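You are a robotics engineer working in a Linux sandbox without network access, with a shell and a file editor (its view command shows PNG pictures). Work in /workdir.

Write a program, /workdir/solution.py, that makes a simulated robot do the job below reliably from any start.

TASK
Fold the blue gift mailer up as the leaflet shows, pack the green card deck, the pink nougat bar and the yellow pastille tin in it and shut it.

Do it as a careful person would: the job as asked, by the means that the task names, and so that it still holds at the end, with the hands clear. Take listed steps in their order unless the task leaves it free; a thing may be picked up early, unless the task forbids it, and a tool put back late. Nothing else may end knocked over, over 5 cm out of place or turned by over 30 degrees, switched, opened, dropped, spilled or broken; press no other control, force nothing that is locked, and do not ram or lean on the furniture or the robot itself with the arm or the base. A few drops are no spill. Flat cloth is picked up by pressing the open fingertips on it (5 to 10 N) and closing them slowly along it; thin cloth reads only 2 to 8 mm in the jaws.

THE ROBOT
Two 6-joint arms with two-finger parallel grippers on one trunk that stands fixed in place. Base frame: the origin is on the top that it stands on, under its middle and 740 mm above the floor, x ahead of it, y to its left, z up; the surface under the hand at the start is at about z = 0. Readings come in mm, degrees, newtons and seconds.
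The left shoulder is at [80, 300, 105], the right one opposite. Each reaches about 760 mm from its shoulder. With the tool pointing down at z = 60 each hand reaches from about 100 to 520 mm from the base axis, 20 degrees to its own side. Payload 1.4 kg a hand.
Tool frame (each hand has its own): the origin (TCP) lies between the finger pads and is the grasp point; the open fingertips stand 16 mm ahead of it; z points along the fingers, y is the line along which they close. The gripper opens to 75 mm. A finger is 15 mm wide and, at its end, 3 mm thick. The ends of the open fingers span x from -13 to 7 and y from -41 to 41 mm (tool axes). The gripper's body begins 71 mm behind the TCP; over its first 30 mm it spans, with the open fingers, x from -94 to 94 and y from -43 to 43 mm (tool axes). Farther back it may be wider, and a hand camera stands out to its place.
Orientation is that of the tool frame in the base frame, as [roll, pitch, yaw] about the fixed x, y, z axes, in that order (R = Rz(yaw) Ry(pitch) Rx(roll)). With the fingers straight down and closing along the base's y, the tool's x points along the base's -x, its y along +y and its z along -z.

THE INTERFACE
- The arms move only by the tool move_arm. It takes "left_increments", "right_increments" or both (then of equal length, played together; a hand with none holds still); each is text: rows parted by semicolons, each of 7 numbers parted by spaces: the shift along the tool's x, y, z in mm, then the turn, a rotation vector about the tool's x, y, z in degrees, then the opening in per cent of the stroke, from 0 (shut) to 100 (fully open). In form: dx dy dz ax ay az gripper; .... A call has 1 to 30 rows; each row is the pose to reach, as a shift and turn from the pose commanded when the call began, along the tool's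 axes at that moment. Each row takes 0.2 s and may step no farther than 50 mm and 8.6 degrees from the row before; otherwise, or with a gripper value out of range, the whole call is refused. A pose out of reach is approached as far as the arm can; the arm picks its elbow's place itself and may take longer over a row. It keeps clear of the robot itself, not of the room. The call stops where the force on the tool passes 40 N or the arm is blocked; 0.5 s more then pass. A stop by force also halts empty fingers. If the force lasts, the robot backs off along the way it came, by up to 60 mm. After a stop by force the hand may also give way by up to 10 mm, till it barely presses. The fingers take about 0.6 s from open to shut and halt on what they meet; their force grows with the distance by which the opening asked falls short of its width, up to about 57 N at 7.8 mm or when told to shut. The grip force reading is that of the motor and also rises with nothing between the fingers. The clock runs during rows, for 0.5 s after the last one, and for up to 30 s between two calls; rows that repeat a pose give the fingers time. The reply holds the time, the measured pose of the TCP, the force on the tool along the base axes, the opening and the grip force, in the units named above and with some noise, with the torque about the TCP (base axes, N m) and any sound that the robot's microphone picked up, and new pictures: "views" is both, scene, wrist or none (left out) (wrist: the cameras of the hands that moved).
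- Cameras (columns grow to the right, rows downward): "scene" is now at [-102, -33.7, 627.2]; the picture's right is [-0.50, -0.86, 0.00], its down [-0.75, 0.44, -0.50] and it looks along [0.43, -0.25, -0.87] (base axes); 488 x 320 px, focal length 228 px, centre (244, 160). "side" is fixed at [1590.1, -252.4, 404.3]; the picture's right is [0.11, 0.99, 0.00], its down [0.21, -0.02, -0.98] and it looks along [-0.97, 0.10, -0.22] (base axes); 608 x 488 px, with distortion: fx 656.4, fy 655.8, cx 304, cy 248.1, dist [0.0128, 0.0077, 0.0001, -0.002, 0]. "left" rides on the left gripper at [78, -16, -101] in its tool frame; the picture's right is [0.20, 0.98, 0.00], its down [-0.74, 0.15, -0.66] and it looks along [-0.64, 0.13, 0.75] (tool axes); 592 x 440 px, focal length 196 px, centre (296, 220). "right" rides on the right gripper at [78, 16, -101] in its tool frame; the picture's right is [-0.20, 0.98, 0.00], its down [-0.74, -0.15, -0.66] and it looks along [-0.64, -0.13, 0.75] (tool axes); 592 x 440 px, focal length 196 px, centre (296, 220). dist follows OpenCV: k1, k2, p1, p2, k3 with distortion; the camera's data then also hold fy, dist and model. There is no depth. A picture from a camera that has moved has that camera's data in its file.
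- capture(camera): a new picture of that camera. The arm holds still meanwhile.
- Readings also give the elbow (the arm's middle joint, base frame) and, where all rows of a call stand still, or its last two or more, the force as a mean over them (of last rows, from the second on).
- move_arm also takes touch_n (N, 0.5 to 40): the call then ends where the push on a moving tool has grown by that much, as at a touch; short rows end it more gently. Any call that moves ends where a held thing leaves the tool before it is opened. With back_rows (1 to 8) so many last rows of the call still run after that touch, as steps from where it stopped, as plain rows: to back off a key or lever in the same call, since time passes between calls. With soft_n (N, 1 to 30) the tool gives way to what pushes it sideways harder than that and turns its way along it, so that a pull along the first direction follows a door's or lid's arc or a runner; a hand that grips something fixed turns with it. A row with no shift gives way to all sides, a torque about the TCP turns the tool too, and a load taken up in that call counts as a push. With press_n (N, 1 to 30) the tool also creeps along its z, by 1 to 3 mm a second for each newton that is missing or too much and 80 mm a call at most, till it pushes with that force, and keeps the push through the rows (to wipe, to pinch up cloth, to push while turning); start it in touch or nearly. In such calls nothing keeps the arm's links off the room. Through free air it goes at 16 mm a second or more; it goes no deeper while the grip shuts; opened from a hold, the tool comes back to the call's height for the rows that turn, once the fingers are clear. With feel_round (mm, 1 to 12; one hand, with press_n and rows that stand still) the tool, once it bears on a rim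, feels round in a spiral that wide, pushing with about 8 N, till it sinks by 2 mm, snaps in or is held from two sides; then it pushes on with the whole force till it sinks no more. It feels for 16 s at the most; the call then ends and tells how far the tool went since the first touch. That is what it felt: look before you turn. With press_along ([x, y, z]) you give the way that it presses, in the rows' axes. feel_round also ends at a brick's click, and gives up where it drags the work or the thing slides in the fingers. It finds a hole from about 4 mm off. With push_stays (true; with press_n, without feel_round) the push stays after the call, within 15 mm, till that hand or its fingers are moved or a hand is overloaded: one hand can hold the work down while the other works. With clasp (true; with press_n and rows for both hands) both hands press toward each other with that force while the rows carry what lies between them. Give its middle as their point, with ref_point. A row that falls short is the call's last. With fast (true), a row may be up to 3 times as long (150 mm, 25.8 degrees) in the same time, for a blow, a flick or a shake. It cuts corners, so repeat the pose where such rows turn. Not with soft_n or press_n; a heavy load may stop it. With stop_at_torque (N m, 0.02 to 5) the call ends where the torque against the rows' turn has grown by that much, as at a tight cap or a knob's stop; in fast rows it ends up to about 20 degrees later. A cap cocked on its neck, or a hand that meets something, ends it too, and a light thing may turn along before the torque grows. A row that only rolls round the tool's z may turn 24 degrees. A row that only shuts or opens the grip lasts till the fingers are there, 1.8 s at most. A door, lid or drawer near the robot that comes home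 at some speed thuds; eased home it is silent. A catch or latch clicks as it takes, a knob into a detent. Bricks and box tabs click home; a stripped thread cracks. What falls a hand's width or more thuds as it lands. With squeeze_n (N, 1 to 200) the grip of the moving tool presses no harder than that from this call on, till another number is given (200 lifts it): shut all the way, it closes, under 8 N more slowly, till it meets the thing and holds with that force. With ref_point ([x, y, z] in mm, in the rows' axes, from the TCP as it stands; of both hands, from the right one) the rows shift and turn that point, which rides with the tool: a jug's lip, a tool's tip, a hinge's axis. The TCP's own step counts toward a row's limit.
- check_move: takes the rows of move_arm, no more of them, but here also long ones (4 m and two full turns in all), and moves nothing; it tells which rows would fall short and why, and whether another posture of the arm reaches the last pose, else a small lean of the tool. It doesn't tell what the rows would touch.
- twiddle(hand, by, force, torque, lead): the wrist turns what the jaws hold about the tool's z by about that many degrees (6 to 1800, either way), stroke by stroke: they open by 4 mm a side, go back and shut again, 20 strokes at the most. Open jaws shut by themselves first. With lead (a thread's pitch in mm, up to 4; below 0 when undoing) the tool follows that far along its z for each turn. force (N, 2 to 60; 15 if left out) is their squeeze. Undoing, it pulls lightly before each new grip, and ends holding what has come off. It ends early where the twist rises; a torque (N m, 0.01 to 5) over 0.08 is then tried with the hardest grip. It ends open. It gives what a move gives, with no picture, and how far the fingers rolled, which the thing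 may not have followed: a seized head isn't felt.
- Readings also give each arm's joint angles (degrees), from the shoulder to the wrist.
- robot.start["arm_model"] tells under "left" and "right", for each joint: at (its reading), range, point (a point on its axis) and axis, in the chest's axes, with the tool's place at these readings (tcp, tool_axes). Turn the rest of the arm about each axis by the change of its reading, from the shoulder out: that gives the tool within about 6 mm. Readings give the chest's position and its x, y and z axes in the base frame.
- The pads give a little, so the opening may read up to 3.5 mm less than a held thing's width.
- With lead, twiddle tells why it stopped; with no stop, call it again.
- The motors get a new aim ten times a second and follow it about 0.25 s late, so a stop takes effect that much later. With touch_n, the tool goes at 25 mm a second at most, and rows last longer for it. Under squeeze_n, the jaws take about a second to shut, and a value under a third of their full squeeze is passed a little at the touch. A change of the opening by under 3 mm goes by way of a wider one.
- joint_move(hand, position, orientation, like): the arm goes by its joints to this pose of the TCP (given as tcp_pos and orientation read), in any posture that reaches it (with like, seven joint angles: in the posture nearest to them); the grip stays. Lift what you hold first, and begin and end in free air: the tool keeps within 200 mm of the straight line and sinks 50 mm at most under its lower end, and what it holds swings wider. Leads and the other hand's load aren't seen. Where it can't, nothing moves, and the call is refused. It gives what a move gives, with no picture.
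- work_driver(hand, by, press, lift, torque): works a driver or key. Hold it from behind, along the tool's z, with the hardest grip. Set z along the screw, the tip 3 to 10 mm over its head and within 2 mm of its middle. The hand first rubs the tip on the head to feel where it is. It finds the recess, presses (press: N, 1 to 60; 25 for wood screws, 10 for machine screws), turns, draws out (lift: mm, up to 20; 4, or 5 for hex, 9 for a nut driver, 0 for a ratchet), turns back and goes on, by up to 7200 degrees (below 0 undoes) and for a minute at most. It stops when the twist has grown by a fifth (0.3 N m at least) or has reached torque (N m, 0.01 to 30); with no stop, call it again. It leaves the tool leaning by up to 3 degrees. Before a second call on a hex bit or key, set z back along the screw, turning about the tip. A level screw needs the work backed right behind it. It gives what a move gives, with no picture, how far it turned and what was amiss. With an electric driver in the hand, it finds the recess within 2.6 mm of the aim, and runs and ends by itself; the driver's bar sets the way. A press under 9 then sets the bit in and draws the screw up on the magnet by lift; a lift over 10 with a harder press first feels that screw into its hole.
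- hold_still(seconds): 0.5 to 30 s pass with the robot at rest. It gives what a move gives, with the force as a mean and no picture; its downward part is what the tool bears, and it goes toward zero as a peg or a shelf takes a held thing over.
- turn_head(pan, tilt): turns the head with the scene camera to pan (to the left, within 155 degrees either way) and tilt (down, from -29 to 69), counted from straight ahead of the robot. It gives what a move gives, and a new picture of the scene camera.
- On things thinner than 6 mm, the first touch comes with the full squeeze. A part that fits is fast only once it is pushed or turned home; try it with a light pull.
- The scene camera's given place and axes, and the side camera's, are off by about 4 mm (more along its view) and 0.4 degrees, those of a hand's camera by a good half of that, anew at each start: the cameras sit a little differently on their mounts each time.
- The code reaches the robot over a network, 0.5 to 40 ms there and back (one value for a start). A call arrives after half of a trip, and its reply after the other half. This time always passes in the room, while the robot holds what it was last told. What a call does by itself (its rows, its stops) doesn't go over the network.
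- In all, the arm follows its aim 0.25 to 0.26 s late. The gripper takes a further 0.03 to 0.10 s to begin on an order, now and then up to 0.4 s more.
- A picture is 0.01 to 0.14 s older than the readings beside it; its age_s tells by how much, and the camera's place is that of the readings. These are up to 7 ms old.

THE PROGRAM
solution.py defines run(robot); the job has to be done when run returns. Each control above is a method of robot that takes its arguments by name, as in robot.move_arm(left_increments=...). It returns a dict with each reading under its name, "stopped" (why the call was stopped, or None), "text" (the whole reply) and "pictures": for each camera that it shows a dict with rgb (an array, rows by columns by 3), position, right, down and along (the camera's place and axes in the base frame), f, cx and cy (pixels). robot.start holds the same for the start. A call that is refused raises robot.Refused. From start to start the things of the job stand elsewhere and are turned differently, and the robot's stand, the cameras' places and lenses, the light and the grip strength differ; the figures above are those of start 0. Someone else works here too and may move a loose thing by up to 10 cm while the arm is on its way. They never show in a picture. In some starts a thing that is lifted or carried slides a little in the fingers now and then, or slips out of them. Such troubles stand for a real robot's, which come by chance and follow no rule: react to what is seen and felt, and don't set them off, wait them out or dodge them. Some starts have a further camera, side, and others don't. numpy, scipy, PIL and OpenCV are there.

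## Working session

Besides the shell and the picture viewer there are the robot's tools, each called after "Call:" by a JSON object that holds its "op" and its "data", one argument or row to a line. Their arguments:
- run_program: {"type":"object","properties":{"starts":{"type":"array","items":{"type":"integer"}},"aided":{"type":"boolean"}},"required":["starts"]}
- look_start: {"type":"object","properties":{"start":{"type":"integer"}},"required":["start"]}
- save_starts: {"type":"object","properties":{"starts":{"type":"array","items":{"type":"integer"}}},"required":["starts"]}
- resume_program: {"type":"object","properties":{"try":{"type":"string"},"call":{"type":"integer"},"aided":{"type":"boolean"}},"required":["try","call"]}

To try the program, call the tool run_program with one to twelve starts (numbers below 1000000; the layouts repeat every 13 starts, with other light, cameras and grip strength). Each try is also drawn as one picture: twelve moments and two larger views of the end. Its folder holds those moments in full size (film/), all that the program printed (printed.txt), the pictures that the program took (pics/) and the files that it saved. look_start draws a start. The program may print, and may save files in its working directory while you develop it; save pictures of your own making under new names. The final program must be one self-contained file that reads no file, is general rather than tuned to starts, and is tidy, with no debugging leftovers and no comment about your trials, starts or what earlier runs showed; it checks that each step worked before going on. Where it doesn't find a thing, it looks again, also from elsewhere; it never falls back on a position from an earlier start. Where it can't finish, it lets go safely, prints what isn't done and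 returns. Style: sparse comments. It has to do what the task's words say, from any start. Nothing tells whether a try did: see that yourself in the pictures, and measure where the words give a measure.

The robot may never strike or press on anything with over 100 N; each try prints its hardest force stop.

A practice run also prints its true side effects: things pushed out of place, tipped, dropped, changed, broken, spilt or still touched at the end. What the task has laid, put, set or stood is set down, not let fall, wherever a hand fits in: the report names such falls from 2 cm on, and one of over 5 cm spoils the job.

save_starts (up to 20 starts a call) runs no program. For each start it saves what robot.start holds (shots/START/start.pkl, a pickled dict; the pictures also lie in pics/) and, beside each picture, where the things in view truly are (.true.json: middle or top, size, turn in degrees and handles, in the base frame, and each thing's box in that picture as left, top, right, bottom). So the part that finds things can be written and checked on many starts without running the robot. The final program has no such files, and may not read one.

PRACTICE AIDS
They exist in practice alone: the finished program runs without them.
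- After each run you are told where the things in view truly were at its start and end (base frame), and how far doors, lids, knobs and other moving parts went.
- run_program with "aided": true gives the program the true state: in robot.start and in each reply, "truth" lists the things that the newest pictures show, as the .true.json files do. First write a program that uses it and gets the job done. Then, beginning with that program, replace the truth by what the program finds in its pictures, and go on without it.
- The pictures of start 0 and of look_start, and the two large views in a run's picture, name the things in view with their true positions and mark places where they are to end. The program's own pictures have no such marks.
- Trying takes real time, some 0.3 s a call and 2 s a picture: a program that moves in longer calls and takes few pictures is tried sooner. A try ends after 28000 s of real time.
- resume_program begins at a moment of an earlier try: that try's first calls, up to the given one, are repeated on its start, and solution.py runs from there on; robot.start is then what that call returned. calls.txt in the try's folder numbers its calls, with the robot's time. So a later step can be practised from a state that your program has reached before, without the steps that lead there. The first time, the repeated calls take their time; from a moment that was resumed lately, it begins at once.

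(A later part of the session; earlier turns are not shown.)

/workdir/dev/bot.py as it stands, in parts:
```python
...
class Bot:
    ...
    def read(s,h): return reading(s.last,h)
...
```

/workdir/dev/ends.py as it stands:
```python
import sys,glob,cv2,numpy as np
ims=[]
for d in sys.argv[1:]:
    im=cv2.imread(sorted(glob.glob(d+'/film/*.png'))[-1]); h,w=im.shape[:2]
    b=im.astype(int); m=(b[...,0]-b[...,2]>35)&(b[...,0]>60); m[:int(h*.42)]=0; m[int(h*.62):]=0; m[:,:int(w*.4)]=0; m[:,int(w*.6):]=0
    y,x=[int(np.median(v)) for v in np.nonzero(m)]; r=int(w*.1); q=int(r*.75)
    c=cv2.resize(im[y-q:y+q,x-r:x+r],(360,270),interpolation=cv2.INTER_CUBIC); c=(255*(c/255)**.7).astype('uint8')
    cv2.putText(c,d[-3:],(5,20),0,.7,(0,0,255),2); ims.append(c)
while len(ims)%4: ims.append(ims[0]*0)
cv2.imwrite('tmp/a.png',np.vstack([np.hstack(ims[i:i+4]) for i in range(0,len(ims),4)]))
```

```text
truly, parts that move: blue gift mailer left back ear turns from 90 (shut) to 0 (open) degrees: 0 at the start, 0 to 152.6 on the way, 89.5 at the end; blue gift mailer left outer wall turns from 90 (shut) to 0 (open) degrees: -0 at the start, -0.1 to 90.3 on the way, 89.6 at the end; blue gift mailer back wall turns from 90 (shut) to 0 (open) degrees: -0 at the start, -0 to 133.8 on the way, 91 at the end; blue gift mailer left wall top turns from 90 (shut) to 0 (open) degrees: 0 at the start, -0.1 to 90.2 on the way, 89 at the end; blue gift mailer left front ear turns from 90 (shut) to 0 (open) degrees: -0 at the start, -2.7 to 167.4 on the way, 89.5 at the end; blue gift mailer left inner wall turns from 90 (shut) to 0 (open) degrees: 0 at the start, 0 to 110.5 on the way, 90.4 at the end; blue gift mailer left lid wing turns from 90 (shut) to 0 (open) degrees: 0 at the start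, -0.9 to 107.4 on the way, 89.2 at the end; blue gift mailer front wall turns from 90 (shut) to 0 (open) degrees: -0 at the start, -0 to 136 on the way, 83.6 at the end

start 156: the program ran to its end; ended at 915 s after 464 calls; force stops 1, the hardest at 41 N; side effects: none; picture: runs/092_start156/film.png
truly, at the start (base frame, mm): blue gift mailer middle [360.0, -104.0, 2.0], turned 152.0 degrees; green card deck middle [375.0, -514.0, 8.0], turned 117.0 degrees; blue gift mailer inside top [358.0, -108.0, 3.0], turned 152.0 degrees; pink nougat bar middle [83.0, -114.0, 8.0], turned 102.0 degrees; yellow pastille tin middle [129.0, 108.0, 8.0], turned 101.0 degrees; blue gift mailer left lid wing middle [371.0, -314.0, 2.0], turned to 0.0 degrees (shut 90.0, open 0.0); blue gift mailer left back ear middle [418.0, -237.0, 2.0], turned to 0.0 degrees (shut 90.0, open 0.0); blue gift mailer lid middle [275.0, -262.0, 2.0], turned to -0.0 degrees (shut 90.0, open 0.0); blue gift mailer back wall middle [317.0, -184.0, 2.0], turned to -0.0 degrees (shut 90.0, open 0.0); blue gift mailer left outer wall middle [475.0, -166.0, 2.0], turned to -0.0 degrees (shut 90.0, open 0.0); blue gift mailer left wall top middle [510.0, -185.0, 2.0], turned to 0.0 degrees (shut 90.0, open 0.0); blue gift mailer tuck flap middle [235.0, -337.0, 2.0], turned to -0.0 degrees (shut 90.0, open 0.0); blue gift mailer left inner wall middle [544.0, -204.0, 2.0], turned to 0.0 degrees (shut 90.0, open 0.0); blue gift mailer right lid wing middle [179.0, -210.0, 2.0], turned to 0.0 degrees (shut 90.0, open 0.0); blue gift mailer left front ear middle [503.0, -80.0, 2.0], turned to -0.0 degrees (shut 90.0, open 0.0); blue gift mailer right back ear middle [218.0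, -129.0, 2.0], turned to 0.0 degrees (shut 90.0, open 0.0)
truly, at the end (base frame, mm): blue gift mailer middle [271.0, 5.0, 2.0], turned -94.0 degrees; green card deck middle [269.0, 6.0, 11.0], turned -90.0 degrees; blue gift mailer inside top [275.0, 5.0, 3.0], turned -94.0 degrees; pink nougat bar middle [274.0, 5.0, 27.0], turned 86.0 degrees; yellow pastille tin middle [275.0, 1.0, 43.0], turned 87.0 degrees; blue gift mailer left wall top middle [277.0, 95.0, 75.0], turned to 89.0 degrees (shut 90.0, open 0.0); blue gift mailer right wall top middle [265.0, -85.0, 75.0], turned to 89.8 degrees (shut 90.0, open 0.0); blue gift mailer left front ear middle [243.0, 97.0, 39.0], turned to 89.4 degrees (shut 90.0, open 0.0); blue gift mailer left outer wall middle [277.0, 98.0, 38.0], turned to 89.6 degrees (shut 90.0, open 0.0); blue gift mailer right outer wall middle [265.0, -88.0, 38.0], turned to 89.6 degrees (shut 90.0, open 0.0); blue gift mailer right front ear middle [231.0, -83.0, 39.0], turned to 89.5 degrees (shut 90.0, open 0.0); blue gift mailer left inner wall middle [276.0, 91.0, 39.0], turned to 90.4 degrees (shut 90.0, open 0.0); blue gift mailer left lid wing middle [278.0, 87.0, 46.0], turned to 89.2 degrees (shut 90.0, open 0.0); blue gift mailer right back ear middle [294.0, -87.0, 36.0], turned to 89.5 degrees (shut 90.0, open 0.0); blue gift mailer right inner wall middle [265.0, -81.0, 39.0], turned to 89.6 degrees (shut 90.0, open 0.0); blue gift mailer right lid wing middle [267.0, -77.0, 46.0], turned to 89.2 degrees (shut 90.0, open 0.0)
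truly, parts that move: blue gift mailer left lid wing turns from 90 (shut) to 0 (open) degrees: 0 at the start, -2.8 to 115.5 on the way, 89.2 at the end; blue gift mailer left back ear turns from 90 (shut) to 0 (open) degrees: 0 at the start, 0 to 154 on the way, 89.5 at the end; blue gift mailer lid turns from 90 (shut) to 0 (open) degrees: -0 at the start, -2.3 to 90.6 on the way, 90.6 at the end; blue gift mailer back wall turns from 90 (shut) to 0 (open) degrees: -0 at the start, -0 to 132.4 on the way, 91 at the end; blue gift mailer left outer wall turns from 90 (shut) to 0 (open) degrees: -0 at the start, -0 to 90.3 on the way, 89.6 at the end; blue gift mailer left wall top turns from 90 (shut) to 0 (open) degrees: 0 at the start, 0 to 98.9 on the way, 89 at the end; blue gift mailer tuck flap turns from 90 (shut) to 0 (open) degrees: -0 at the start, -0 to 102.5 on the way, 88.8 at the end; blue gift mailer left inner wall turns from 90 (shut) to 0 (open) degrees: 0 at the start, 0 to 110.5 on the way, 90.4 at the end

start 157: the program ran to its end; ended at 1001 s after 461 calls; force stops 0; side effects: none; picture: runs/092_start157/film.png
truly, at the start (base frame, mm): blue gift mailer middle [204.0, 161.0, 2.0], turned -116.0 degrees; green card deck middle [165.0, 418.0, 8.0], turned -43.0 degrees; blue gift mailer inside top [207.0, 160.0, 3.0], turned -116.0 degrees; pink nougat bar middle [259.0, -103.0, 8.0], turned 157.0 degrees; yellow pastille tin middle [199.0, -248.0, 8.0], turned -22.0 degrees; mailer leaflet middle [438.0, -273.0, 133.0], turned -89.0 degrees; blue gift mailer left back ear middle [334.0, 224.0, 2.0], turned to 0.0 degrees (shut 90.0, open 0.0); blue gift mailer left inner wall middle [296.0, 349.0, 2.0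], turned to 0.0 degrees (shut 90.0, open 0.0); blue gift mailer left lid wing middle [412.0, 180.0, 2.0], turned to 0.0 degrees (shut 90.0, open 0.0); blue gift mailer left wall top middle [279.0, 314.0, 2.0], turned to 0.0 degrees (shut 90.0, open 0.0); blue gift mailer left outer wall middle [261.0, 278.0, 2.0], turned to -0.0 degrees (shut 90.0, open 0.0); blue gift mailer back wall middle [285.0, 121.0, 2.0], turned to -0.0 degrees (shut 90.0, open 0.0); blue gift mailer lid middle [365.0, 82.0, 2.0], turned to -0.0 degrees (shut 90.0, open 0.0); blue gift mailer left front ear middle [174.0, 303.0, 2.0], turned to -0.0 degrees (shut 90.0, open 0.0); blue gift mailer tuck flap middle [441.0, 44.0, 2.0], turned to -0.0 degrees (shut 90.0, open 0.0); blue gift mailer right lid wing middle [316.0, -16.0, 2.0], turned to 0.0 degrees (shut 90.0, open 0.0)
truly, at the end (base frame, mm): blue gift mailer middle [223.0, -5.0, 2.0], turned -89.0 degrees; green card deck middle [226.0, -4.0, 11.0], turned 90.0 degrees; blue gift mailer inside top [227.0, -5.0, 3.0], turned -89.0 degrees; pink nougat bar middle [224.0, -6.0, 27.0], turned 90.0 degrees; yellow pastille tin middle [224.0, -7.0, 43.0], turned 89.0 degrees; mailer leaflet middle [438.0, -273.0, 133.0], turned -89.0 degrees; blue gift mailer right wall top middle [224.0, -95.0, 75.0], turned to 88.0 degrees (shut 90.0, open 0.0); blue gift mailer right outer wall middle [224.0, -98.0, 38.0], turned to 89.6 degrees (shut 90.0, open 0.0); blue gift mailer right back ear middle [254.0, -94.0, 36.0], turned to 89.5 degrees (shut 90.0, open 0.0); blue gift mailer right front ear middle [190.0, -95.0, 39.0], turned to 89.4 degrees (shut 90.0, open 0.0); blue gift mailer right inner wall middle [224.0, -91.0, 39.0],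 turned to 91.5 degrees (shut 90.0, open 0.0); blue gift mailer left wall top middle [222.0, 86.0, 75.0], turned to 89.6 degrees (shut 90.0, open 0.0); blue gift mailer left outer wall middle [222.0, 89.0, 38.0], turned to 89.6 degrees (shut 90.0, open 0.0); blue gift mailer left back ear middle [252.0, 86.0, 36.0], turned to 89.5 degrees (shut 90.0, open 0.0); blue gift mailer left inner wall middle [223.0, 82.0, 39.0], turned to 89.8 degrees (shut 90.0, open 0.0); blue gift mailer left front ear middle [189.0, 85.0, 39.0], turned to 89.4 degrees (shut 90.0, open 0.0)
truly, parts that move: blue gift mailer left back ear turns from 90 (shut) to 0 (open) degrees: 0 at the start, 0 to 154.2 on the way, 89.5 at the end; blue gift mailer left inner wall turns from 90 (shut) to 0 (open) degrees: 0 at the start, 0 to 110.8 on the way, 89.8 at the end; blue gift mailer left lid wing turns from 90 (shut) to 0 (open) degrees: 0 at the start, -1.6 to 116.9 on the way, 89.2 at the end; blue gift mailer left wall top turns from 90 (shut) to 0 (open) degrees: 0 at the start, -0.1 to 98.7 on the way, 89.6 at the end; blue gift mailer left outer wall turns from 90 (shut) to 0 (open) degrees: -0 at the start, -0 to 90.4 on the way, 89.6 at the end; blue gift mailer back wall turns from 90 (shut) to 0 (open) degrees: -0 at the start, -0 to 134.2 on the way, 91 at the end; blue gift mailer lid turns from 90 (shut) to 0 (open) degrees: -0 at the start, -0.2 to 90 on the way, 90 at the end; blue gift mailer left front ear turns from 90 (shut) to 0 (open) degrees: -0 at the start, -0.1 to 163.2 on the way, 89.4 at the end

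start 158: the program ran to its end; ended at 1010 s after 469 calls; force stops 1, the hardest at 46 N; side effects: none; picture: runs/092_start158/film.png
truly, at the start (base frame, mm): blue gift mailer middle [138.0, 109.0, 2.0], turned -103.0 degrees; green card deck middle [327.0, 320.0, 8.0], turned 88.0 degrees; blue gift mailer inside top [142.0, 108.0, 3.0], turned -103.0 degrees; pink nougat bar middle [215.0, -153.0, 8.0], turned -93.0 degrees; yellow pastille tin middle [241.0, -318.0, 8.0], turned -44.0 degrees; mailer leaflet middle [434.0, -320.0, 133.0], turned -90.0 degrees; blue gift mailer left lid wing middle [337.0, 175.0, 2.0], turned to 0.0 degrees (shut 90.0, open 0.0); blue gift mailer left back ear middle [251.0, 200.0, 2.0], turned to 0.0 degrees (shut 90.0, open 0.0); blue gift mailer left inner wall middle [186.0, 313.0, 2.0], turned to 0.0 degrees (shut 90.0, open 0.0); blue gift mailer left wall top middle [177.0, 275.0, 2.0], turned to 0.0 degrees (shut 90.0, open 0.0); blue gift mailer left outer wall middle [168.0, 236.0, 2.0], turned to -0.0 degrees (shut 90.0, open 0.0); blue gift mailer lid middle [313.0, 68.0, 2.0], turned to -0.0 degrees (shut 90.0, open 0.0); blue gift mailer tuck flap middle [396.0, 49.0, 2.0], turned to -0.0 degrees (shut 90.0, open 0.0); blue gift mailer right lid wing middle [287.0, -38.0, 2.0], turned to 0.0 degrees (shut 90.0, open 0.0); blue gift mailer back wall middle [226.0, 89.0, 2.0], turned to -0.0 degrees (shut 90.0, open 0.0); blue gift mailer right back ear middle [199.0, -22.0, 2.0], turned to 0.0 degrees (shut 90.0, open 0.0)
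truly, at the end (base frame, mm): blue gift mailer middle [228.0, -17.0, 2.0], turned -89.0 degrees; green card deck middle [231.0, -17.0, 11.0], turned -88.0 degrees; blue gift mailer inside top [232.0, -17.0, 3.0], turned -89.0 degrees; pink nougat bar middle [232.0, -18.0, 27.0], turned -88.0 degrees; yellow pastille tin middle [230.0, -17.0, 43.0], turned 90.0 degrees; mailer leaflet middle [434.0, -320.0, 133.0], turned -90.0 degrees; blue gift mailer right wall top middle [230.0, -107.0, 75.0], turned to 87.3 degrees (shut 90.0, open 0.0); blue gift mailer right outer wall middle [230.0, -110.0, 38.0], turned to 89.6 degrees (shut 90.0, open 0.0); blue gift mailer right back ear middle [259.0, -106.0, 36.0], turned to 89.5 degrees (shut 90.0, open 0.0); blue gift mailer right front ear middle [197.0, -108.0, 39.0], turned to 89.5 degrees (shut 90.0, open 0.0); blue gift mailer right inner wall middle [230.0, -103.0, 39.0], turned to 92.1 degrees (shut 90.0, open 0.0); blue gift mailer right lid wing middle [231.0, -99.0, 46.0], turned to 89.2 degrees (shut 90.0, open 0.0); blue gift mailer left wall top middle [226.0, 74.0, 75.0], turned to 89.6 degrees (shut 90.0, open 0.0); oak napkin tray middle [210.0, 685.0, 18.0], turned -90.0 degrees; blue gift mailer left outer wall middle [226.0, 77.0, 38.0], turned to 89.6 degrees (shut 90.0, open 0.0); blue gift mailer left back ear middle [255.0, 74.0, 36.0], turned to 89.5 degrees (shut 90.0, open 0.0)
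truly, parts that move: blue gift mailer left lid wing turns from 90 (shut) to 0 (open) degrees: 0 at the start, -0.8 to 111.6 on the way, 89.2 at the end; blue gift mailer left back ear turns from 90 (shut) to 0 (open) degrees: 0 at the start, 0 to 153.1 on the way, 89.5 at the end; blue gift mailer left inner wall turns from 90 (shut) to 0 (open) degrees: 0 at the start, 0 to 103.5 on the way, 89.9 at the end; blue gift mailer left wall top turns from 90 (shut) to 0 (open) degrees: 0 at the start, -0.1 to 99.1 on the way, 89.6 at the end; blue gift mailer left outer wall turns from 90 (shut) to 0 (open) degrees: -0 at the start, -0 to 90.4 on the way, 89.6 at the end; blue gift mailer lid turns from 90 (shut) to 0 (open) degrees: -0 at the start, -0.6 to 90.7 on the way, 90.7 at the end; blue gift mailer tuck flap turns from 90 (shut) to 0 (open) degrees: -0 at the start, -0 to 103.5 on the way, 88.8 at the end; blue gift mailer right lid wing turns from 90 (shut) to 0 (open) degrees: 0 at the start, 0 to 104.8 on the way, 89.2 at the end

start 159: the program ran to its end; ended at 1037 s after 499 calls; force stops 0; side effects: none; picture: runs/092_start159/film.png
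truly, at the start (base frame, mm): blue gift mailer middle [184.0, 52.0, 2.0], turned -112.0 degrees; green card deck middle [422.0, 190.0, 8.0], turned 55.0 degrees; blue gift mailer inside top [188.0, 50.0, 3.0], turned -112.0 degrees; pink nougat bar middle [229.0, -412.0, 8.0], turned 85.0 degrees; yellow pastille tin middle [254.0, -214.0, 8.0], turned 125.0 degrees; mailer leaflet middle [428.0, -342.0, 133.0], turned -94.0 degrees; blue gift mailer left inner wall middle [262.0, 246.0, 2.0], turned to 0.0 degrees (shut 90.0, open 0.0); blue gift mailer left wall top middle [248.0, 209.0, 2.0], turned to 0.0 degrees (shut 90.0, open 0.0); blue gift mailer right lid wing middle [309.0, -116.0, 2.0], turned to 0.0 degrees (shut 90.0, open 0.0); blue gift mailer left back ear middle [309.0, 124.0, 2.0], turned to 0.0 degrees (shut 90.0, open 0.0); blue gift mailer left outer wall middle [233.0, 172.0, 2.0], turned to -0.0 degrees (shut 90.0, open 0.0); blue gift mailer left lid wing middle [391.0, 86.0, 2.0], turned to 0.0 degrees (shut 90.0, open 0.0); blue gift mailer right back ear middle [224.0, -87.0, 2.0], turned to 0.0 degrees (shut 90.0, open 0.0); blue gift mailer right inner wall middle [106.0, -142.0, 2.0], turned to 0.0 degrees (shut 90.0, open 0.0); blue gift mailer right wall top middle [121.0, -106.0, 2.0], turned to 0.0 degrees (shut 90.0, open 0.0); blue gift mailer left front ear middle [144.0, 191.0, 2.0], turned to -0.0 degrees (shut 90.0, open 0.0)
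truly, at the end (base frame, mm): blue gift mailer middle [247.0, 1.0, 2.0], turned -94.0 degrees; green card deck middle [251.0, 5.0, 11.0], turned -94.0 degrees; pink nougat bar middle [249.0, 2.0, 27.0], turned 85.0 degrees; yellow pastille tin middle [247.0, 4.0, 43.0], turned 86.0 degrees; mailer leaflet middle [428.0, -342.0, 133.0], turned -94.0 degrees; oak napkin tray middle [210.0, 635.0, 18.0], turned -90.0 degrees; blue gift mailer left wall top middle [252.0, 91.0, 75.0], turned to 84.4 degrees (shut 90.0, open 0.0); blue gift mailer left outer wall middle [253.0, 94.0, 38.0], turned to 89.6 degrees (shut 90.0, open 0.0); blue gift mailer left front ear middle [219.0, 93.0, 39.0], turned to 89.5 degrees (shut 90.0, open 0.0); blue gift mailer right wall top middle [241.0, -89.0, 75.0], turned to 88.4 degrees (shut 90.0, open 0.0); blue gift mailer left inner wall middle [252.0, 87.0, 39.0], turned to 95.0 degrees (shut 90.0, open 0.0); blue gift mailer left lid wing middle [252.0, 83.0, 49.0], turned to 89.1 degrees (shut 90.0, open 0.0); blue gift mailer left back ear middle [282.0, 89.0, 36.0], turned to 89.5 degrees (shut 90.0, open 0.0); blue gift mailer right outer wall middle [240.0, -93.0, 38.0], turned to 89.6 degrees (shut 90.0, open 0.0); blue gift mailer right back ear middle [270.0, -91.0, 36.0], turned to 89.5 degrees (shut 90.0, open 0.0); blue gift mailer right lid wing middle [241.0, -82.0, 49.0], turned to 89.1 degrees (shut 90.0, open 0.0)
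truly, parts that move: blue gift mailer left inner wall turns from 90 (shut) to 0 (open) degrees: 0 at the start, 0 to 109.5 on the way, 95 at the end; blue gift mailer left wall top turns from 90 (shut) to 0 (open) degrees: 0 at the start, -0.1 to 94.8 on the way, 84.4 at the end; blue gift mailer right lid wing turns from 90 (shut) to 0 (open) degrees: 0 at the start, 0 to 121.3 on the way, 89.1 at the end; blue gift mailer left back ear turns from 90 (shut) to 0 (open) degrees: 0 at the start, 0 to 157.4 on the way, 89.5 at the end; blue gift mailer left outer wall turns from 90 (shut) to 0 (open) degrees: -0 at the start, -0 to 90.4 on the way, 89.6 at the end; blue gift mailer left lid wing turns from 90 (shut) to 0 (open) degrees: 0 at the start, -1.3 to 100.7 on the way, 89.1 at the end; blue gift mailer right back ear turns from 90 (shut) to 0 (open) degrees: 0 at the start, 0 to 162.6 on the way, 89.5 at the end; blue gift mailer right inner wall turns from 90 (shut) to 0 (open) degrees: 0 at the start, 0 to 107.9 on the way, 91 at the end

start 160: the program ran to its end; ended at 1310 s after 580 calls; force stops 0; side effects: none; picture: runs/092_start160/film.png
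truly, at the start (base frame, mm): blue gift mailer middle [137.0, 129.0, 2.0], turned -70.0 degrees; green card deck middle [243.0, 428.0, 8.0], turned -38.0 degrees; blue gift mailer inside top [141.0, 131.0, 3.0], turned -70.0 degrees; pink nougat bar middle [67.0, -133.0, 8.0], turned -150.0 degrees; yellow pastille tin middle [231.0, -175.0, 8.0], turned -99.0 degrees; blue gift mailer tuck flap middle [386.0, 219.0, 2.0], turned to -0.0 degrees (shut 90.0, open 0.0); blue gift mailer left lid wing middle [268.0, 293.0, 2.0], turned to 0.0 degrees (shut 90.0, open 0.0); blue gift mailer lid middle [306.0, 190.0, 2.0], turned to -0.0 degrees (shut 90.0, open 0.0); mailer leaflet middle [390.0, -204.0, 133.0], turned -89.0 degrees; blue gift mailer right lid wing middle [342.0, 88.0, 2.0], turned to 0.0 degrees (shut 90.0, open 0.0); blue gift mailer left back ear middle [182.0, 267.0, 2.0], turned to 0.0 degrees (shut 90.0, open 0.0); blue gift mailer back wall middle [222.0, 160.0, 2.0], turned to -0.0 degrees (shut 90.0, open 0.0); blue gift mailer right back ear middle [259.0, 52.0, 2.0], turned to 0.0 degrees (shut 90.0, open 0.0); blue gift mailer left outer wall middle [93.0, 252.0, 2.0], turned to -0.0 degrees (shut 90.0, open 0.0); blue gift mailer right inner wall middle [208.0, -67.0, 2.0], turned to 0.0 degrees (shut 90.0, open 0.0); blue gift mailer left inner wall middle [66.0, 326.0, 2.0], turned to 0.0 degrees (shut 90.0, open 0.0)
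truly, at the end (base frame, mm): blue gift mailer middle [204.0, 5.0, 2.0], turned -92.0 degrees; green card deck middle [207.0, 7.0, 11.0], turned 89.0 degrees; pink nougat bar middle [207.0, 7.0, 27.0], turned -92.0 degrees; yellow pastille tin middle [207.0, 7.0, 43.0], turned -91.0 degrees; mailer leaflet middle [390.0, -204.0, 133.0], turned -89.0 degrees; blue gift mailer left wall top middle [206.0, 95.0, 75.0], turned to 90.2 degrees (shut 90.0, open 0.0); blue gift mailer left outer wall middle [206.0, 99.0, 38.0], turned to 89.6 degrees (shut 90.0, open 0.0); blue gift mailer right wall top middle [201.0, -85.0, 75.0], turned to 89.6 degrees (shut 90.0, open 0.0); blue gift mailer left back ear middle [236.0, 94.0, 36.0], turned to 89.5 degrees (shut 90.0, open 0.0); blue gift mailer left inner wall middle [206.0, 91.0, 39.0], turned to 89.2 degrees (shut 90.0, open 0.0); blue gift mailer left lid wing middle [207.0, 87.0, 46.0], turned to 89.2 degrees (shut 90.0, open 0.0); blue gift mailer left front ear middle [172.0, 96.0, 39.0], turned to 89.5 degrees (shut 90.0, open 0.0); blue gift mailer right outer wall middle [201.0, -88.0, 38.0], turned to 89.6 degrees (shut 90.0, open 0.0); blue gift mailer right inner wall middle [201.0, -81.0, 39.0], turned to 89.8 degrees (shut 90.0, open 0.0); blue gift mailer right lid wing middle [202.0, -77.0, 46.0], turned to 89.2 degrees (shut 90.0, open 0.0); blue gift mailer right front ear middle [167.0, -84.0, 39.0], turned to 89.4 degrees (shut 90.0, open 0.0)
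truly, parts that move: blue gift mailer tuck flap turns from 90 (shut) to 0 (open) degrees: -0 at the start, -0 to 102.7 on the way, 89.3 at the end; blue gift mailer left lid wing turns from 90 (shut) to 0 (open) degrees: 0 at the start, -2 to 110.4 on the way, 89.2 at the end; blue gift mailer lid turns from 90 (shut) to 0 (open) degrees: -0 at the start, -2.7 to 90.1 on the way, 90.1 at the end; blue gift mailer right lid wing turns from 90 (shut) to 0 (open) degrees: 0 at the start, -0.1 to 106.9 on the way, 89.2 at the end; blue gift mailer left back ear turns from 90 (shut) to 0 (open) degrees: 0 at the start, -0.4 to 158.9 on the way, 89.5 at the end; blue gift mailer back wall turns from 90 (shut) to 0 (open) degrees: -0 at the start, -0.1 to 134.4 on the way, 91 at the end; blue gift mailer right back ear turns from 90 (shut) to 0 (open) degrees: 0 at the start, -0.4 to 158.4 on the way, 89.4 at the end; blue gift mailer left outer wall turns from 90 (shut) to 0 (open) degrees: -0 at the start, -0 to 90.3 on the way, 89.6 at the end

start 161: the program ran to its end; ended at 1402 s after 545 calls; force stops 1, the hardest at 40 N; side effects: none; picture: runs/092_start161/film.png
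truly, at the start (base frame, mm): blue gift mailer middle [385.0, -266.0, 2.0], turned 123.0 degrees; green card deck middle [439.0, -570.0, 8.0], turned -36.0 degrees; blue gift mailer inside top [382.0, -268.0, 3.0], turned 123.0 degrees; pink nougat bar middle [117.0, -105.0, 8.0], turned -119.0 degrees; yellow pastille tin middle [157.0, 43.0, 8.0], turned 11.0 degrees; blue gift mailer back wall middle [309.0, -316.0, 2.0], turned to -0.0 degrees (shut 90.0, open 0.0); blue gift mailer left outer wall middle [456.0, -375.0, 2.0], turned to -0.0 degrees (shut 90.0, open 0.0); blue gift mailer front wall middle [461.0, -217.0, 2.0], turned to -0.0 degrees (shut 90.0, open 0.0); blue gift mailer left back ear middle [373.0, -410.0, 2.0], turned to 0.0 degrees (shut 90.0, open 0.0); blue gift mailer left front ear middle [522.0, -313.0, 2.0], turned to -0.0 degrees (shut 90.0, open 0.0); blue gift mailer left wall top middle [478.0, -408.0, 2.0], turned to 0.0 degrees (shut 90.0, open 0.0); blue gift mailer right outer wall middle [314.0, -157.0, 2.0], turned to -0.0 degrees (shut 90.0, open 0.0); blue gift mailer right back ear middle [248.0, -219.0, 2.0], turned to 0.0 degrees (shut 90.0, open 0.0); blue gift mailer left inner wall middle [499.0, -441.0, 2.0], turned to 0.0 degrees (shut 90.0, open 0.0); blue gift mailer right front ear middle [397.0, -122.0, 2.0], turned to -0.0 degrees (shut 90.0, open 0.0); blue gift mailer lid middle [235.0, -364.0, 2.0], turned to -0.0 degrees (shut 90.0, open 0.0)
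truly, at the end (base frame, mm): blue gift mailer middle [244.0, 14.0, 2.0], turned -88.0 degrees; green card deck middle [247.0, 10.0, 11.0], turned 93.0 degrees; blue gift mailer inside top [248.0, 14.0, 3.0], turned -88.0 degrees; pink nougat bar middle [247.0, 12.0, 27.0], turned -88.0 degrees; yellow pastille tin middle [249.0, 12.0, 43.0], turned -87.0 degrees; blue gift mailer left wall top middle [241.0, 104.0, 75.0], turned to 85.9 degrees (shut 90.0, open 0.0); blue gift mailer left outer wall middle [241.0, 107.0, 38.0], turned to 89.6 degrees (shut 90.0, open 0.0); blue gift mailer left back ear middle [270.0, 105.0, 36.0], turned to 89.5 degrees (shut 90.0, open 0.0); blue gift mailer left front ear middle [208.0, 103.0, 39.0], turned to 89.5 degrees (shut 90.0, open 0.0); blue gift mailer left inner wall middle [241.0, 100.0, 39.0], turned to 93.5 degrees (shut 90.0, open 0.0); blue gift mailer left lid wing middle [242.0, 96.0, 47.0], turned to 89.2 degrees (shut 90.0, open 0.0); blue gift mailer right wall top middle [247.0, -76.0, 75.0], turned to 81.5 degrees (shut 90.0, open 0.0); blue gift mailer right outer wall middle [247.0, -80.0, 38.0], turned to 89.7 degrees (shut 90.0, open 0.0); blue gift mailer right front ear middle [214.0, -77.0, 39.0], turned to 89.5 degrees (shut 90.0, open 0.0); blue gift mailer right inner wall middle [247.0, -73.0, 40.0], turned to 97.8 degrees (shut 90.0, open 0.0); blue gift mailer right back ear middle [277.0, -75.0, 36.0], turned to 89.5 degrees (shut 90.0, open 0.0)
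truly, parts that move: blue gift mailer back wall turns from 90 (shut) to 0 (open) degrees: -0 at the start, -0 to 132.7 on the way, 91 at the end; blue gift mailer left outer wall turns from 90 (shut) to 0 (open) degrees: -0 at the start, -0.1 to 91.6 on the way, 89.6 at the end; blue gift mailer front wall turns from 90 (shut) to 0 (open) degrees: -0 at the start, -0.1 to 135.2 on the way, 84.3 at the end; blue gift mailer left back ear turns from 90 (shut) to 0 (open) degrees: 0 at the start, 0 to 154.3 on the way, 89.5 at the end; blue gift mailer left front ear turns from 90 (shut) to 0 (open) degrees: -0 at the start, -1.6 to 170.5 on the way, 89.5 at the end; blue gift mailer left wall top turns from 90 (shut) to 0 (open) degrees: 0 at the start, -0.1 to 87.1 on the way, 85.9 at the end; blue gift mailer right outer wall turns from 90 (shut) to 0 (open) degrees: -0 at the start, -0 to 90.4 on the way, 89.7 at the end; blue gift mailer right back ear turns from 90 (shut) to 0 (open) degrees: 0 at the start, 0 to 157.8 on the way, 89.5 at the end

start 162: the program ran to its end; ended at 908 s after 441 calls; force stops 0; side effects: none; picture: runs/092_start162/film.png
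truly, at the start (base frame, mm): blue gift mailer middle [138.0, 33.0, 2.0], turned -98.0 degrees; green card deck middle [321.0, 248.0, 8.0], turned 161.0 degrees; blue gift mailer inside top [142.0, 32.0, 3.0], turned -98.0 degrees; pink nougat bar middle [253.0, -231.0, 8.0], turned -38.0 degrees; yellow pastille tin middle [183.0, -369.0, 8.0], turned -122.0 degrees; mailer leaflet middle [434.0, -370.0, 133.0], turned -90.0 degrees; blue gift mailer right lid wing middle [299.0, -101.0, 2.0], turned to 0.0 degrees (shut 90.0, open 0.0); blue gift mailer left lid wing middle [331.0, 114.0, 2.0], turned to 0.0 degrees (shut 90.0, open 0.0); blue gift mailer right back ear middle [209.0, -93.0, 2.0], turned to 0.0 degrees (shut 90.0, open 0.0); blue gift mailer left back ear middle [243.0, 132.0, 2.0], turned to 0.0 degrees (shut 90.0, open 0.0); blue gift mailer right inner wall middle [107.0, -174.0, 2.0], turned to 0.0 degrees (shut 90.0, open 0.0); blue gift mailer left inner wall middle [169.0, 240.0, 2.0], turned to 0.0 degrees (shut 90.0, open 0.0); blue gift mailer right wall top middle [113.0, -135.0, 2.0], turned to 0.0 degrees (shut 90.0, open 0.0); blue gift mailer left wall top middle [163.0, 201.0, 2.0], turned to 0.0 degrees (shut 90.0, open 0.0); blue gift mailer right outer wall middle [119.0, -96.0, 2.0], turned to -0.0 degrees (shut 90.0, open 0.0); blue gift mailer left outer wall middle [157.0, 161.0, 2.0], turned to -0.0 degrees (shut 90.0, open 0.0)
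truly, at the end (base frame, mm): blue gift mailer middle [255.0, -25.0, 2.0], turned -93.0 degrees; green card deck middle [258.0, -27.0, 11.0], turned 88.0 degrees; pink nougat bar middle [258.0, -26.0, 27.0], turned -94.0 degrees; yellow pastille tin middle [259.0, -26.0, 43.0], turned -94.0 degrees; mailer leaflet middle [434.0, -370.0, 133.0], turned -90.0 degrees; blue gift mailer right wall top middle [250.0, -115.0, 75.0], turned to 88.1 degrees (shut 90.0, open 0.0); blue gift mailer right outer wall middle [250.0, -119.0, 38.0], turned to 89.6 degrees (shut 90.0, open 0.0); oak napkin tray middle [210.0, 635.0, 18.0], turned -90.0 degrees; blue gift mailer right front ear middle [216.0, -114.0, 39.0], turned to 89.4 degrees (shut 90.0, open 0.0); blue gift mailer right inner wall middle [251.0, -112.0, 39.0], turned to 91.3 degrees (shut 90.0, open 0.0); blue gift mailer right lid wing middle [253.0, -108.0, 48.0], turned to 89.2 degrees (shut 90.0, open 0.0); blue gift mailer left wall top middle [259.0, 65.0, 75.0], turned to 89.3 degrees (shut 90.0, open 0.0); blue gift mailer left outer wall middle [259.0, 68.0, 38.0], turned to 89.6 degrees (shut 90.0, open 0.0); blue gift mailer left front ear middle [225.0, 66.0, 39.0], turned to 89.4 degrees (shut 90.0, open 0.0); blue gift mailer left inner wall middle [259.0, 61.0, 39.0], turned to 90.2 degrees (shut 90.0, open 0.0); blue gift mailer left lid wing middle [260.0, 57.0, 48.0], turned to 89.2 degrees (shut 90.0, open 0.0)
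truly, parts that move: blue gift mailer right lid wing turns from 90 (shut) to 0 (open) degrees: 0 at the start, 0 to 93.6 on the way, 89.2 at the end; blue gift mailer left lid wing turns from 90 (shut) to 0 (open) degrees: 0 at the start, -0.5 to 127.1 on the way, 89.2 at the end; blue gift mailer right back ear turns from 90 (shut) to 0 (open) degrees: 0 at the start, 0 to 158.9 on the way, 89.4 at the end; blue gift mailer left back ear turns from 90 (shut) to 0 (open) degrees: 0 at the start, 0 to 154.5 on the way, 89.5 at the end; blue gift mailer right inner wall turns from 90 (shut) to 0 (open) degrees: 0 at the start, 0 to 109.5 on the way, 91.3 at the end; blue gift mailer left inner wall turns from 90 (shut) to 0 (open) degrees: 0 at the start, 0 to 110.7 on the way, 90.2 at the end; blue gift mailer right wall top turns from 90 (shut) to 0 (open) degrees: 0 at the start, -0.4 to 99.2 on the way, 88.1 at the end; blue gift mailer left wall top turns from 90 (shut) to 0 (open) degrees: 0 at the start, -0.2 to 96.9 on the way, 89.3 at the end

start 163: the program ran to its end; ended at 900 s after 440 calls; force stops 0; side effects: none; picture: runs/092_start163/film.png
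truly, at the start (base frame, mm): blue gift mailer middle [397.0, -223.0, 2.0], turned 145.0 degrees; green card deck middle [390.0, -536.0, 8.0], turned 82.0 degrees; blue gift mailer inside top [395.0, -226.0, 3.0], turned 145.0 degrees; pink nougat bar middle [107.0, -98.0, 8.0], turned 75.0 degrees; yellow pastille tin middle [108.0, 66.0, 8.0], turned -43.0 degrees; blue gift mailer back wall middle [345.0, -297.0, 2.0], turned to -0.0 degrees (shut 90.0, open 0.0); blue gift mailer left back ear middle [439.0, -362.0, 2.0], turned to 0.0 degrees (shut 90.0, open 0.0); blue gift mailer left outer wall middle [503.0, -298.0, 2.0], turned to -0.0 degrees (shut 90.0, open 0.0); blue gift mailer lid middle [294.0, -370.0, 2.0], turned to -0.0 degrees (shut 90.0, open 0.0); blue gift mailer left lid wing middle [383.0, -432.0, 2.0], turned to 0.0 degrees (shut 90.0, open 0.0); blue gift mailer left wall top middle [536.0, -321.0, 2.0], turned to 0.0 degrees (shut 90.0, open 0.0); blue gift mailer front wall middle [449.0, -149.0, 2.0], turned to -0.0 degrees (shut 90.0, open 0.0); blue gift mailer right back ear middle [253.0, -230.0, 2.0], turned to 0.0 degrees (shut 90.0, open 0.0); blue gift mailer left front ear middle [542.0, -216.0, 2.0], turned to -0.0 degrees (shut 90.0, open 0.0); blue gift mailer left inner wall middle [568.0, -344.0, 2.0], turned to 0.0 degrees (shut 90.0, open 0.0); blue gift mailer right outer wall middle [291.0, -148.0, 2.0], turned to -0.0 degrees (shut 90.0, open 0.0)
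truly, at the end (base frame, mm): blue gift mailer middle [245.0, -22.0, 2.0], turned -97.0 degrees; green card deck middle [246.0, -23.0, 11.0], turned -96.0 degrees; blue gift mailer inside top [249.0, -22.0, 3.0], turned -97.0 degrees; pink nougat bar middle [246.0, -24.0, 27.0], turned 84.0 degrees; yellow pastille tin middle [247.0, -23.0, 43.0], turned -96.0 degrees; blue gift mailer right wall top middle [234.0, -111.0, 75.0], turned to 88.8 degrees (shut 90.0, open 0.0); blue gift mailer right outer wall middle [233.0, -115.0, 38.0], turned to 89.6 degrees (shut 90.0, open 0.0); blue gift mailer right back ear middle [263.0, -115.0, 36.0], turned to 89.5 degrees (shut 90.0, open 0.0); blue gift mailer right inner wall middle [234.0, -107.0, 39.0], turned to 90.6 degrees (shut 90.0, open 0.0); blue gift mailer right lid wing middle [236.0, -104.0, 47.0], turned to 89.2 degrees (shut 90.0, open 0.0); blue gift mailer right front ear middle [200.0, -107.0, 39.0], turned to 89.6 degrees (shut 90.0, open 0.0); blue gift mailer left wall top middle [255.0, 68.0, 75.0], turned to 89.6 degrees (shut 90.0, open 0.0); blue gift mailer left front ear middle [222.0, 72.0, 39.0], turned to 89.6 degrees (shut 90.0, open 0.0); blue gift mailer left outer wall middle [256.0, 71.0, 38.0], turned to 89.6 degrees (shut 90.0, open 0.0); blue gift mailer left inner wall middle [255.0, 64.0, 39.0], turned to 89.8 degrees (shut 90.0, open 0.0); blue gift mailer left lid wing middle [255.0, 60.0, 47.0], turned to 89.2 degrees (shut 90.0, open 0.0)
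truly, parts that move: blue gift mailer back wall turns from 90 (shut) to 0 (open) degrees: -0 at the start, -0.1 to 132.7 on the way, 91 at the end; blue gift mailer left back ear turns from 90 (shut) to 0 (open) degrees: 0 at the start, 0 to 152.8 on the way, 89.5 at the end; blue gift mailer left outer wall turns from 90 (shut) to 0 (open) degrees: -0 at the start, -0 to 90.3 on the way, 89.6 at the end; blue gift mailer lid turns from 90 (shut) to 0 (open) degrees: -0 at the start, -1.5 to 89.4 on the way, 89.4 at the end; blue gift mailer left lid wing turns from 90 (shut) to 0 (open) degrees: 0 at the start, -0.8 to 124.5 on the way, 89.2 at the end; blue gift mailer left wall top turns from 90 (shut) to 0 (open) degrees: 0 at the start, -0.1 to 95.1 on the way, 89.6 at the end; blue gift mailer front wall turns from 90 (shut) to 0 (open) degrees: -0 at the start, -0 to 135.6 on the way, 83.6 at the end; blue gift mailer right back ear turns from 90 (shut) to 0 (open) degrees: 0 at the start, 0 to 157.7 on the way, 89.5 at the end

start 164: the simulator could not run this start; take another
```

```bash
cd /workdir && wc -c runs/092_start*/printed.txt && rm -f tmp/a.png && python dev/ends.py runs/092_start15[3-9] runs/092_start16[0-3]; ls -la tmp/a.png; cat src/*.py | diff -q - solution.py; python -c "import ast;ast.parse(open('solution.py').read());print('ok')"
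```

```text
0 runs/092_start153/printed.txt
0 runs/092_start154/printed.txt
0 runs/092_start155/printed.txt
0 runs/092_start156/printed.txt
0 runs/092_start157/printed.txt
0 runs/092_start158/printed.txt
0 runs/092_start159/printed.txt
0 runs/092_start160/printed.txt
0 runs/092_start161/printed.txt
0 runs/092_start162/printed.txt
0 runs/092_start163/printed.txt
0 total
-rw-r--r-- 1 agent agent 1069765 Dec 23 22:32 tmp/a.png
ok
```

View /workdir/tmp/a.png

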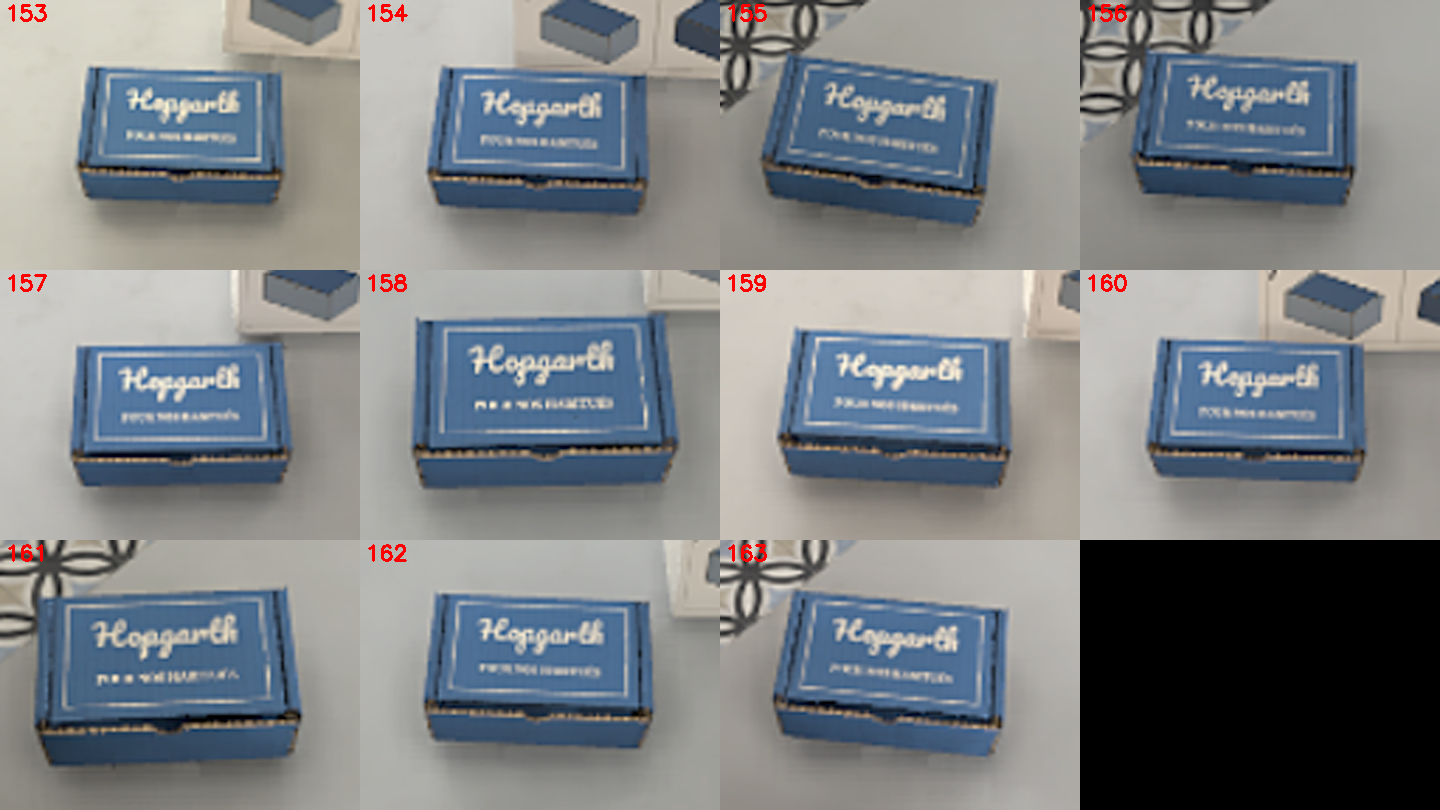

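```bash
cd /workdir && ls runs/092_start159 runs/092_start159/film | head -50; for f in runs/092_start159/*.txt; do echo $f; wc -l $f; done
```

```text
runs/092_start159:
calls.txt
film
film.png
pics
printed.txt
solution.py

runs/092_start159/film:
00_0s.png
01_114s.png
02_298s.png
03_486s.png
04_578s.png
05_688s.png
06_799s.png
07_847s.png
08_910s.png
09_977s.png
10_1006s.png
11_1037s.png
runs/092_start159/calls.txt
499 runs/092_start159/calls.txt
runs/092_start159/printed.txt
0 runs/092_start159/printed.txt
```

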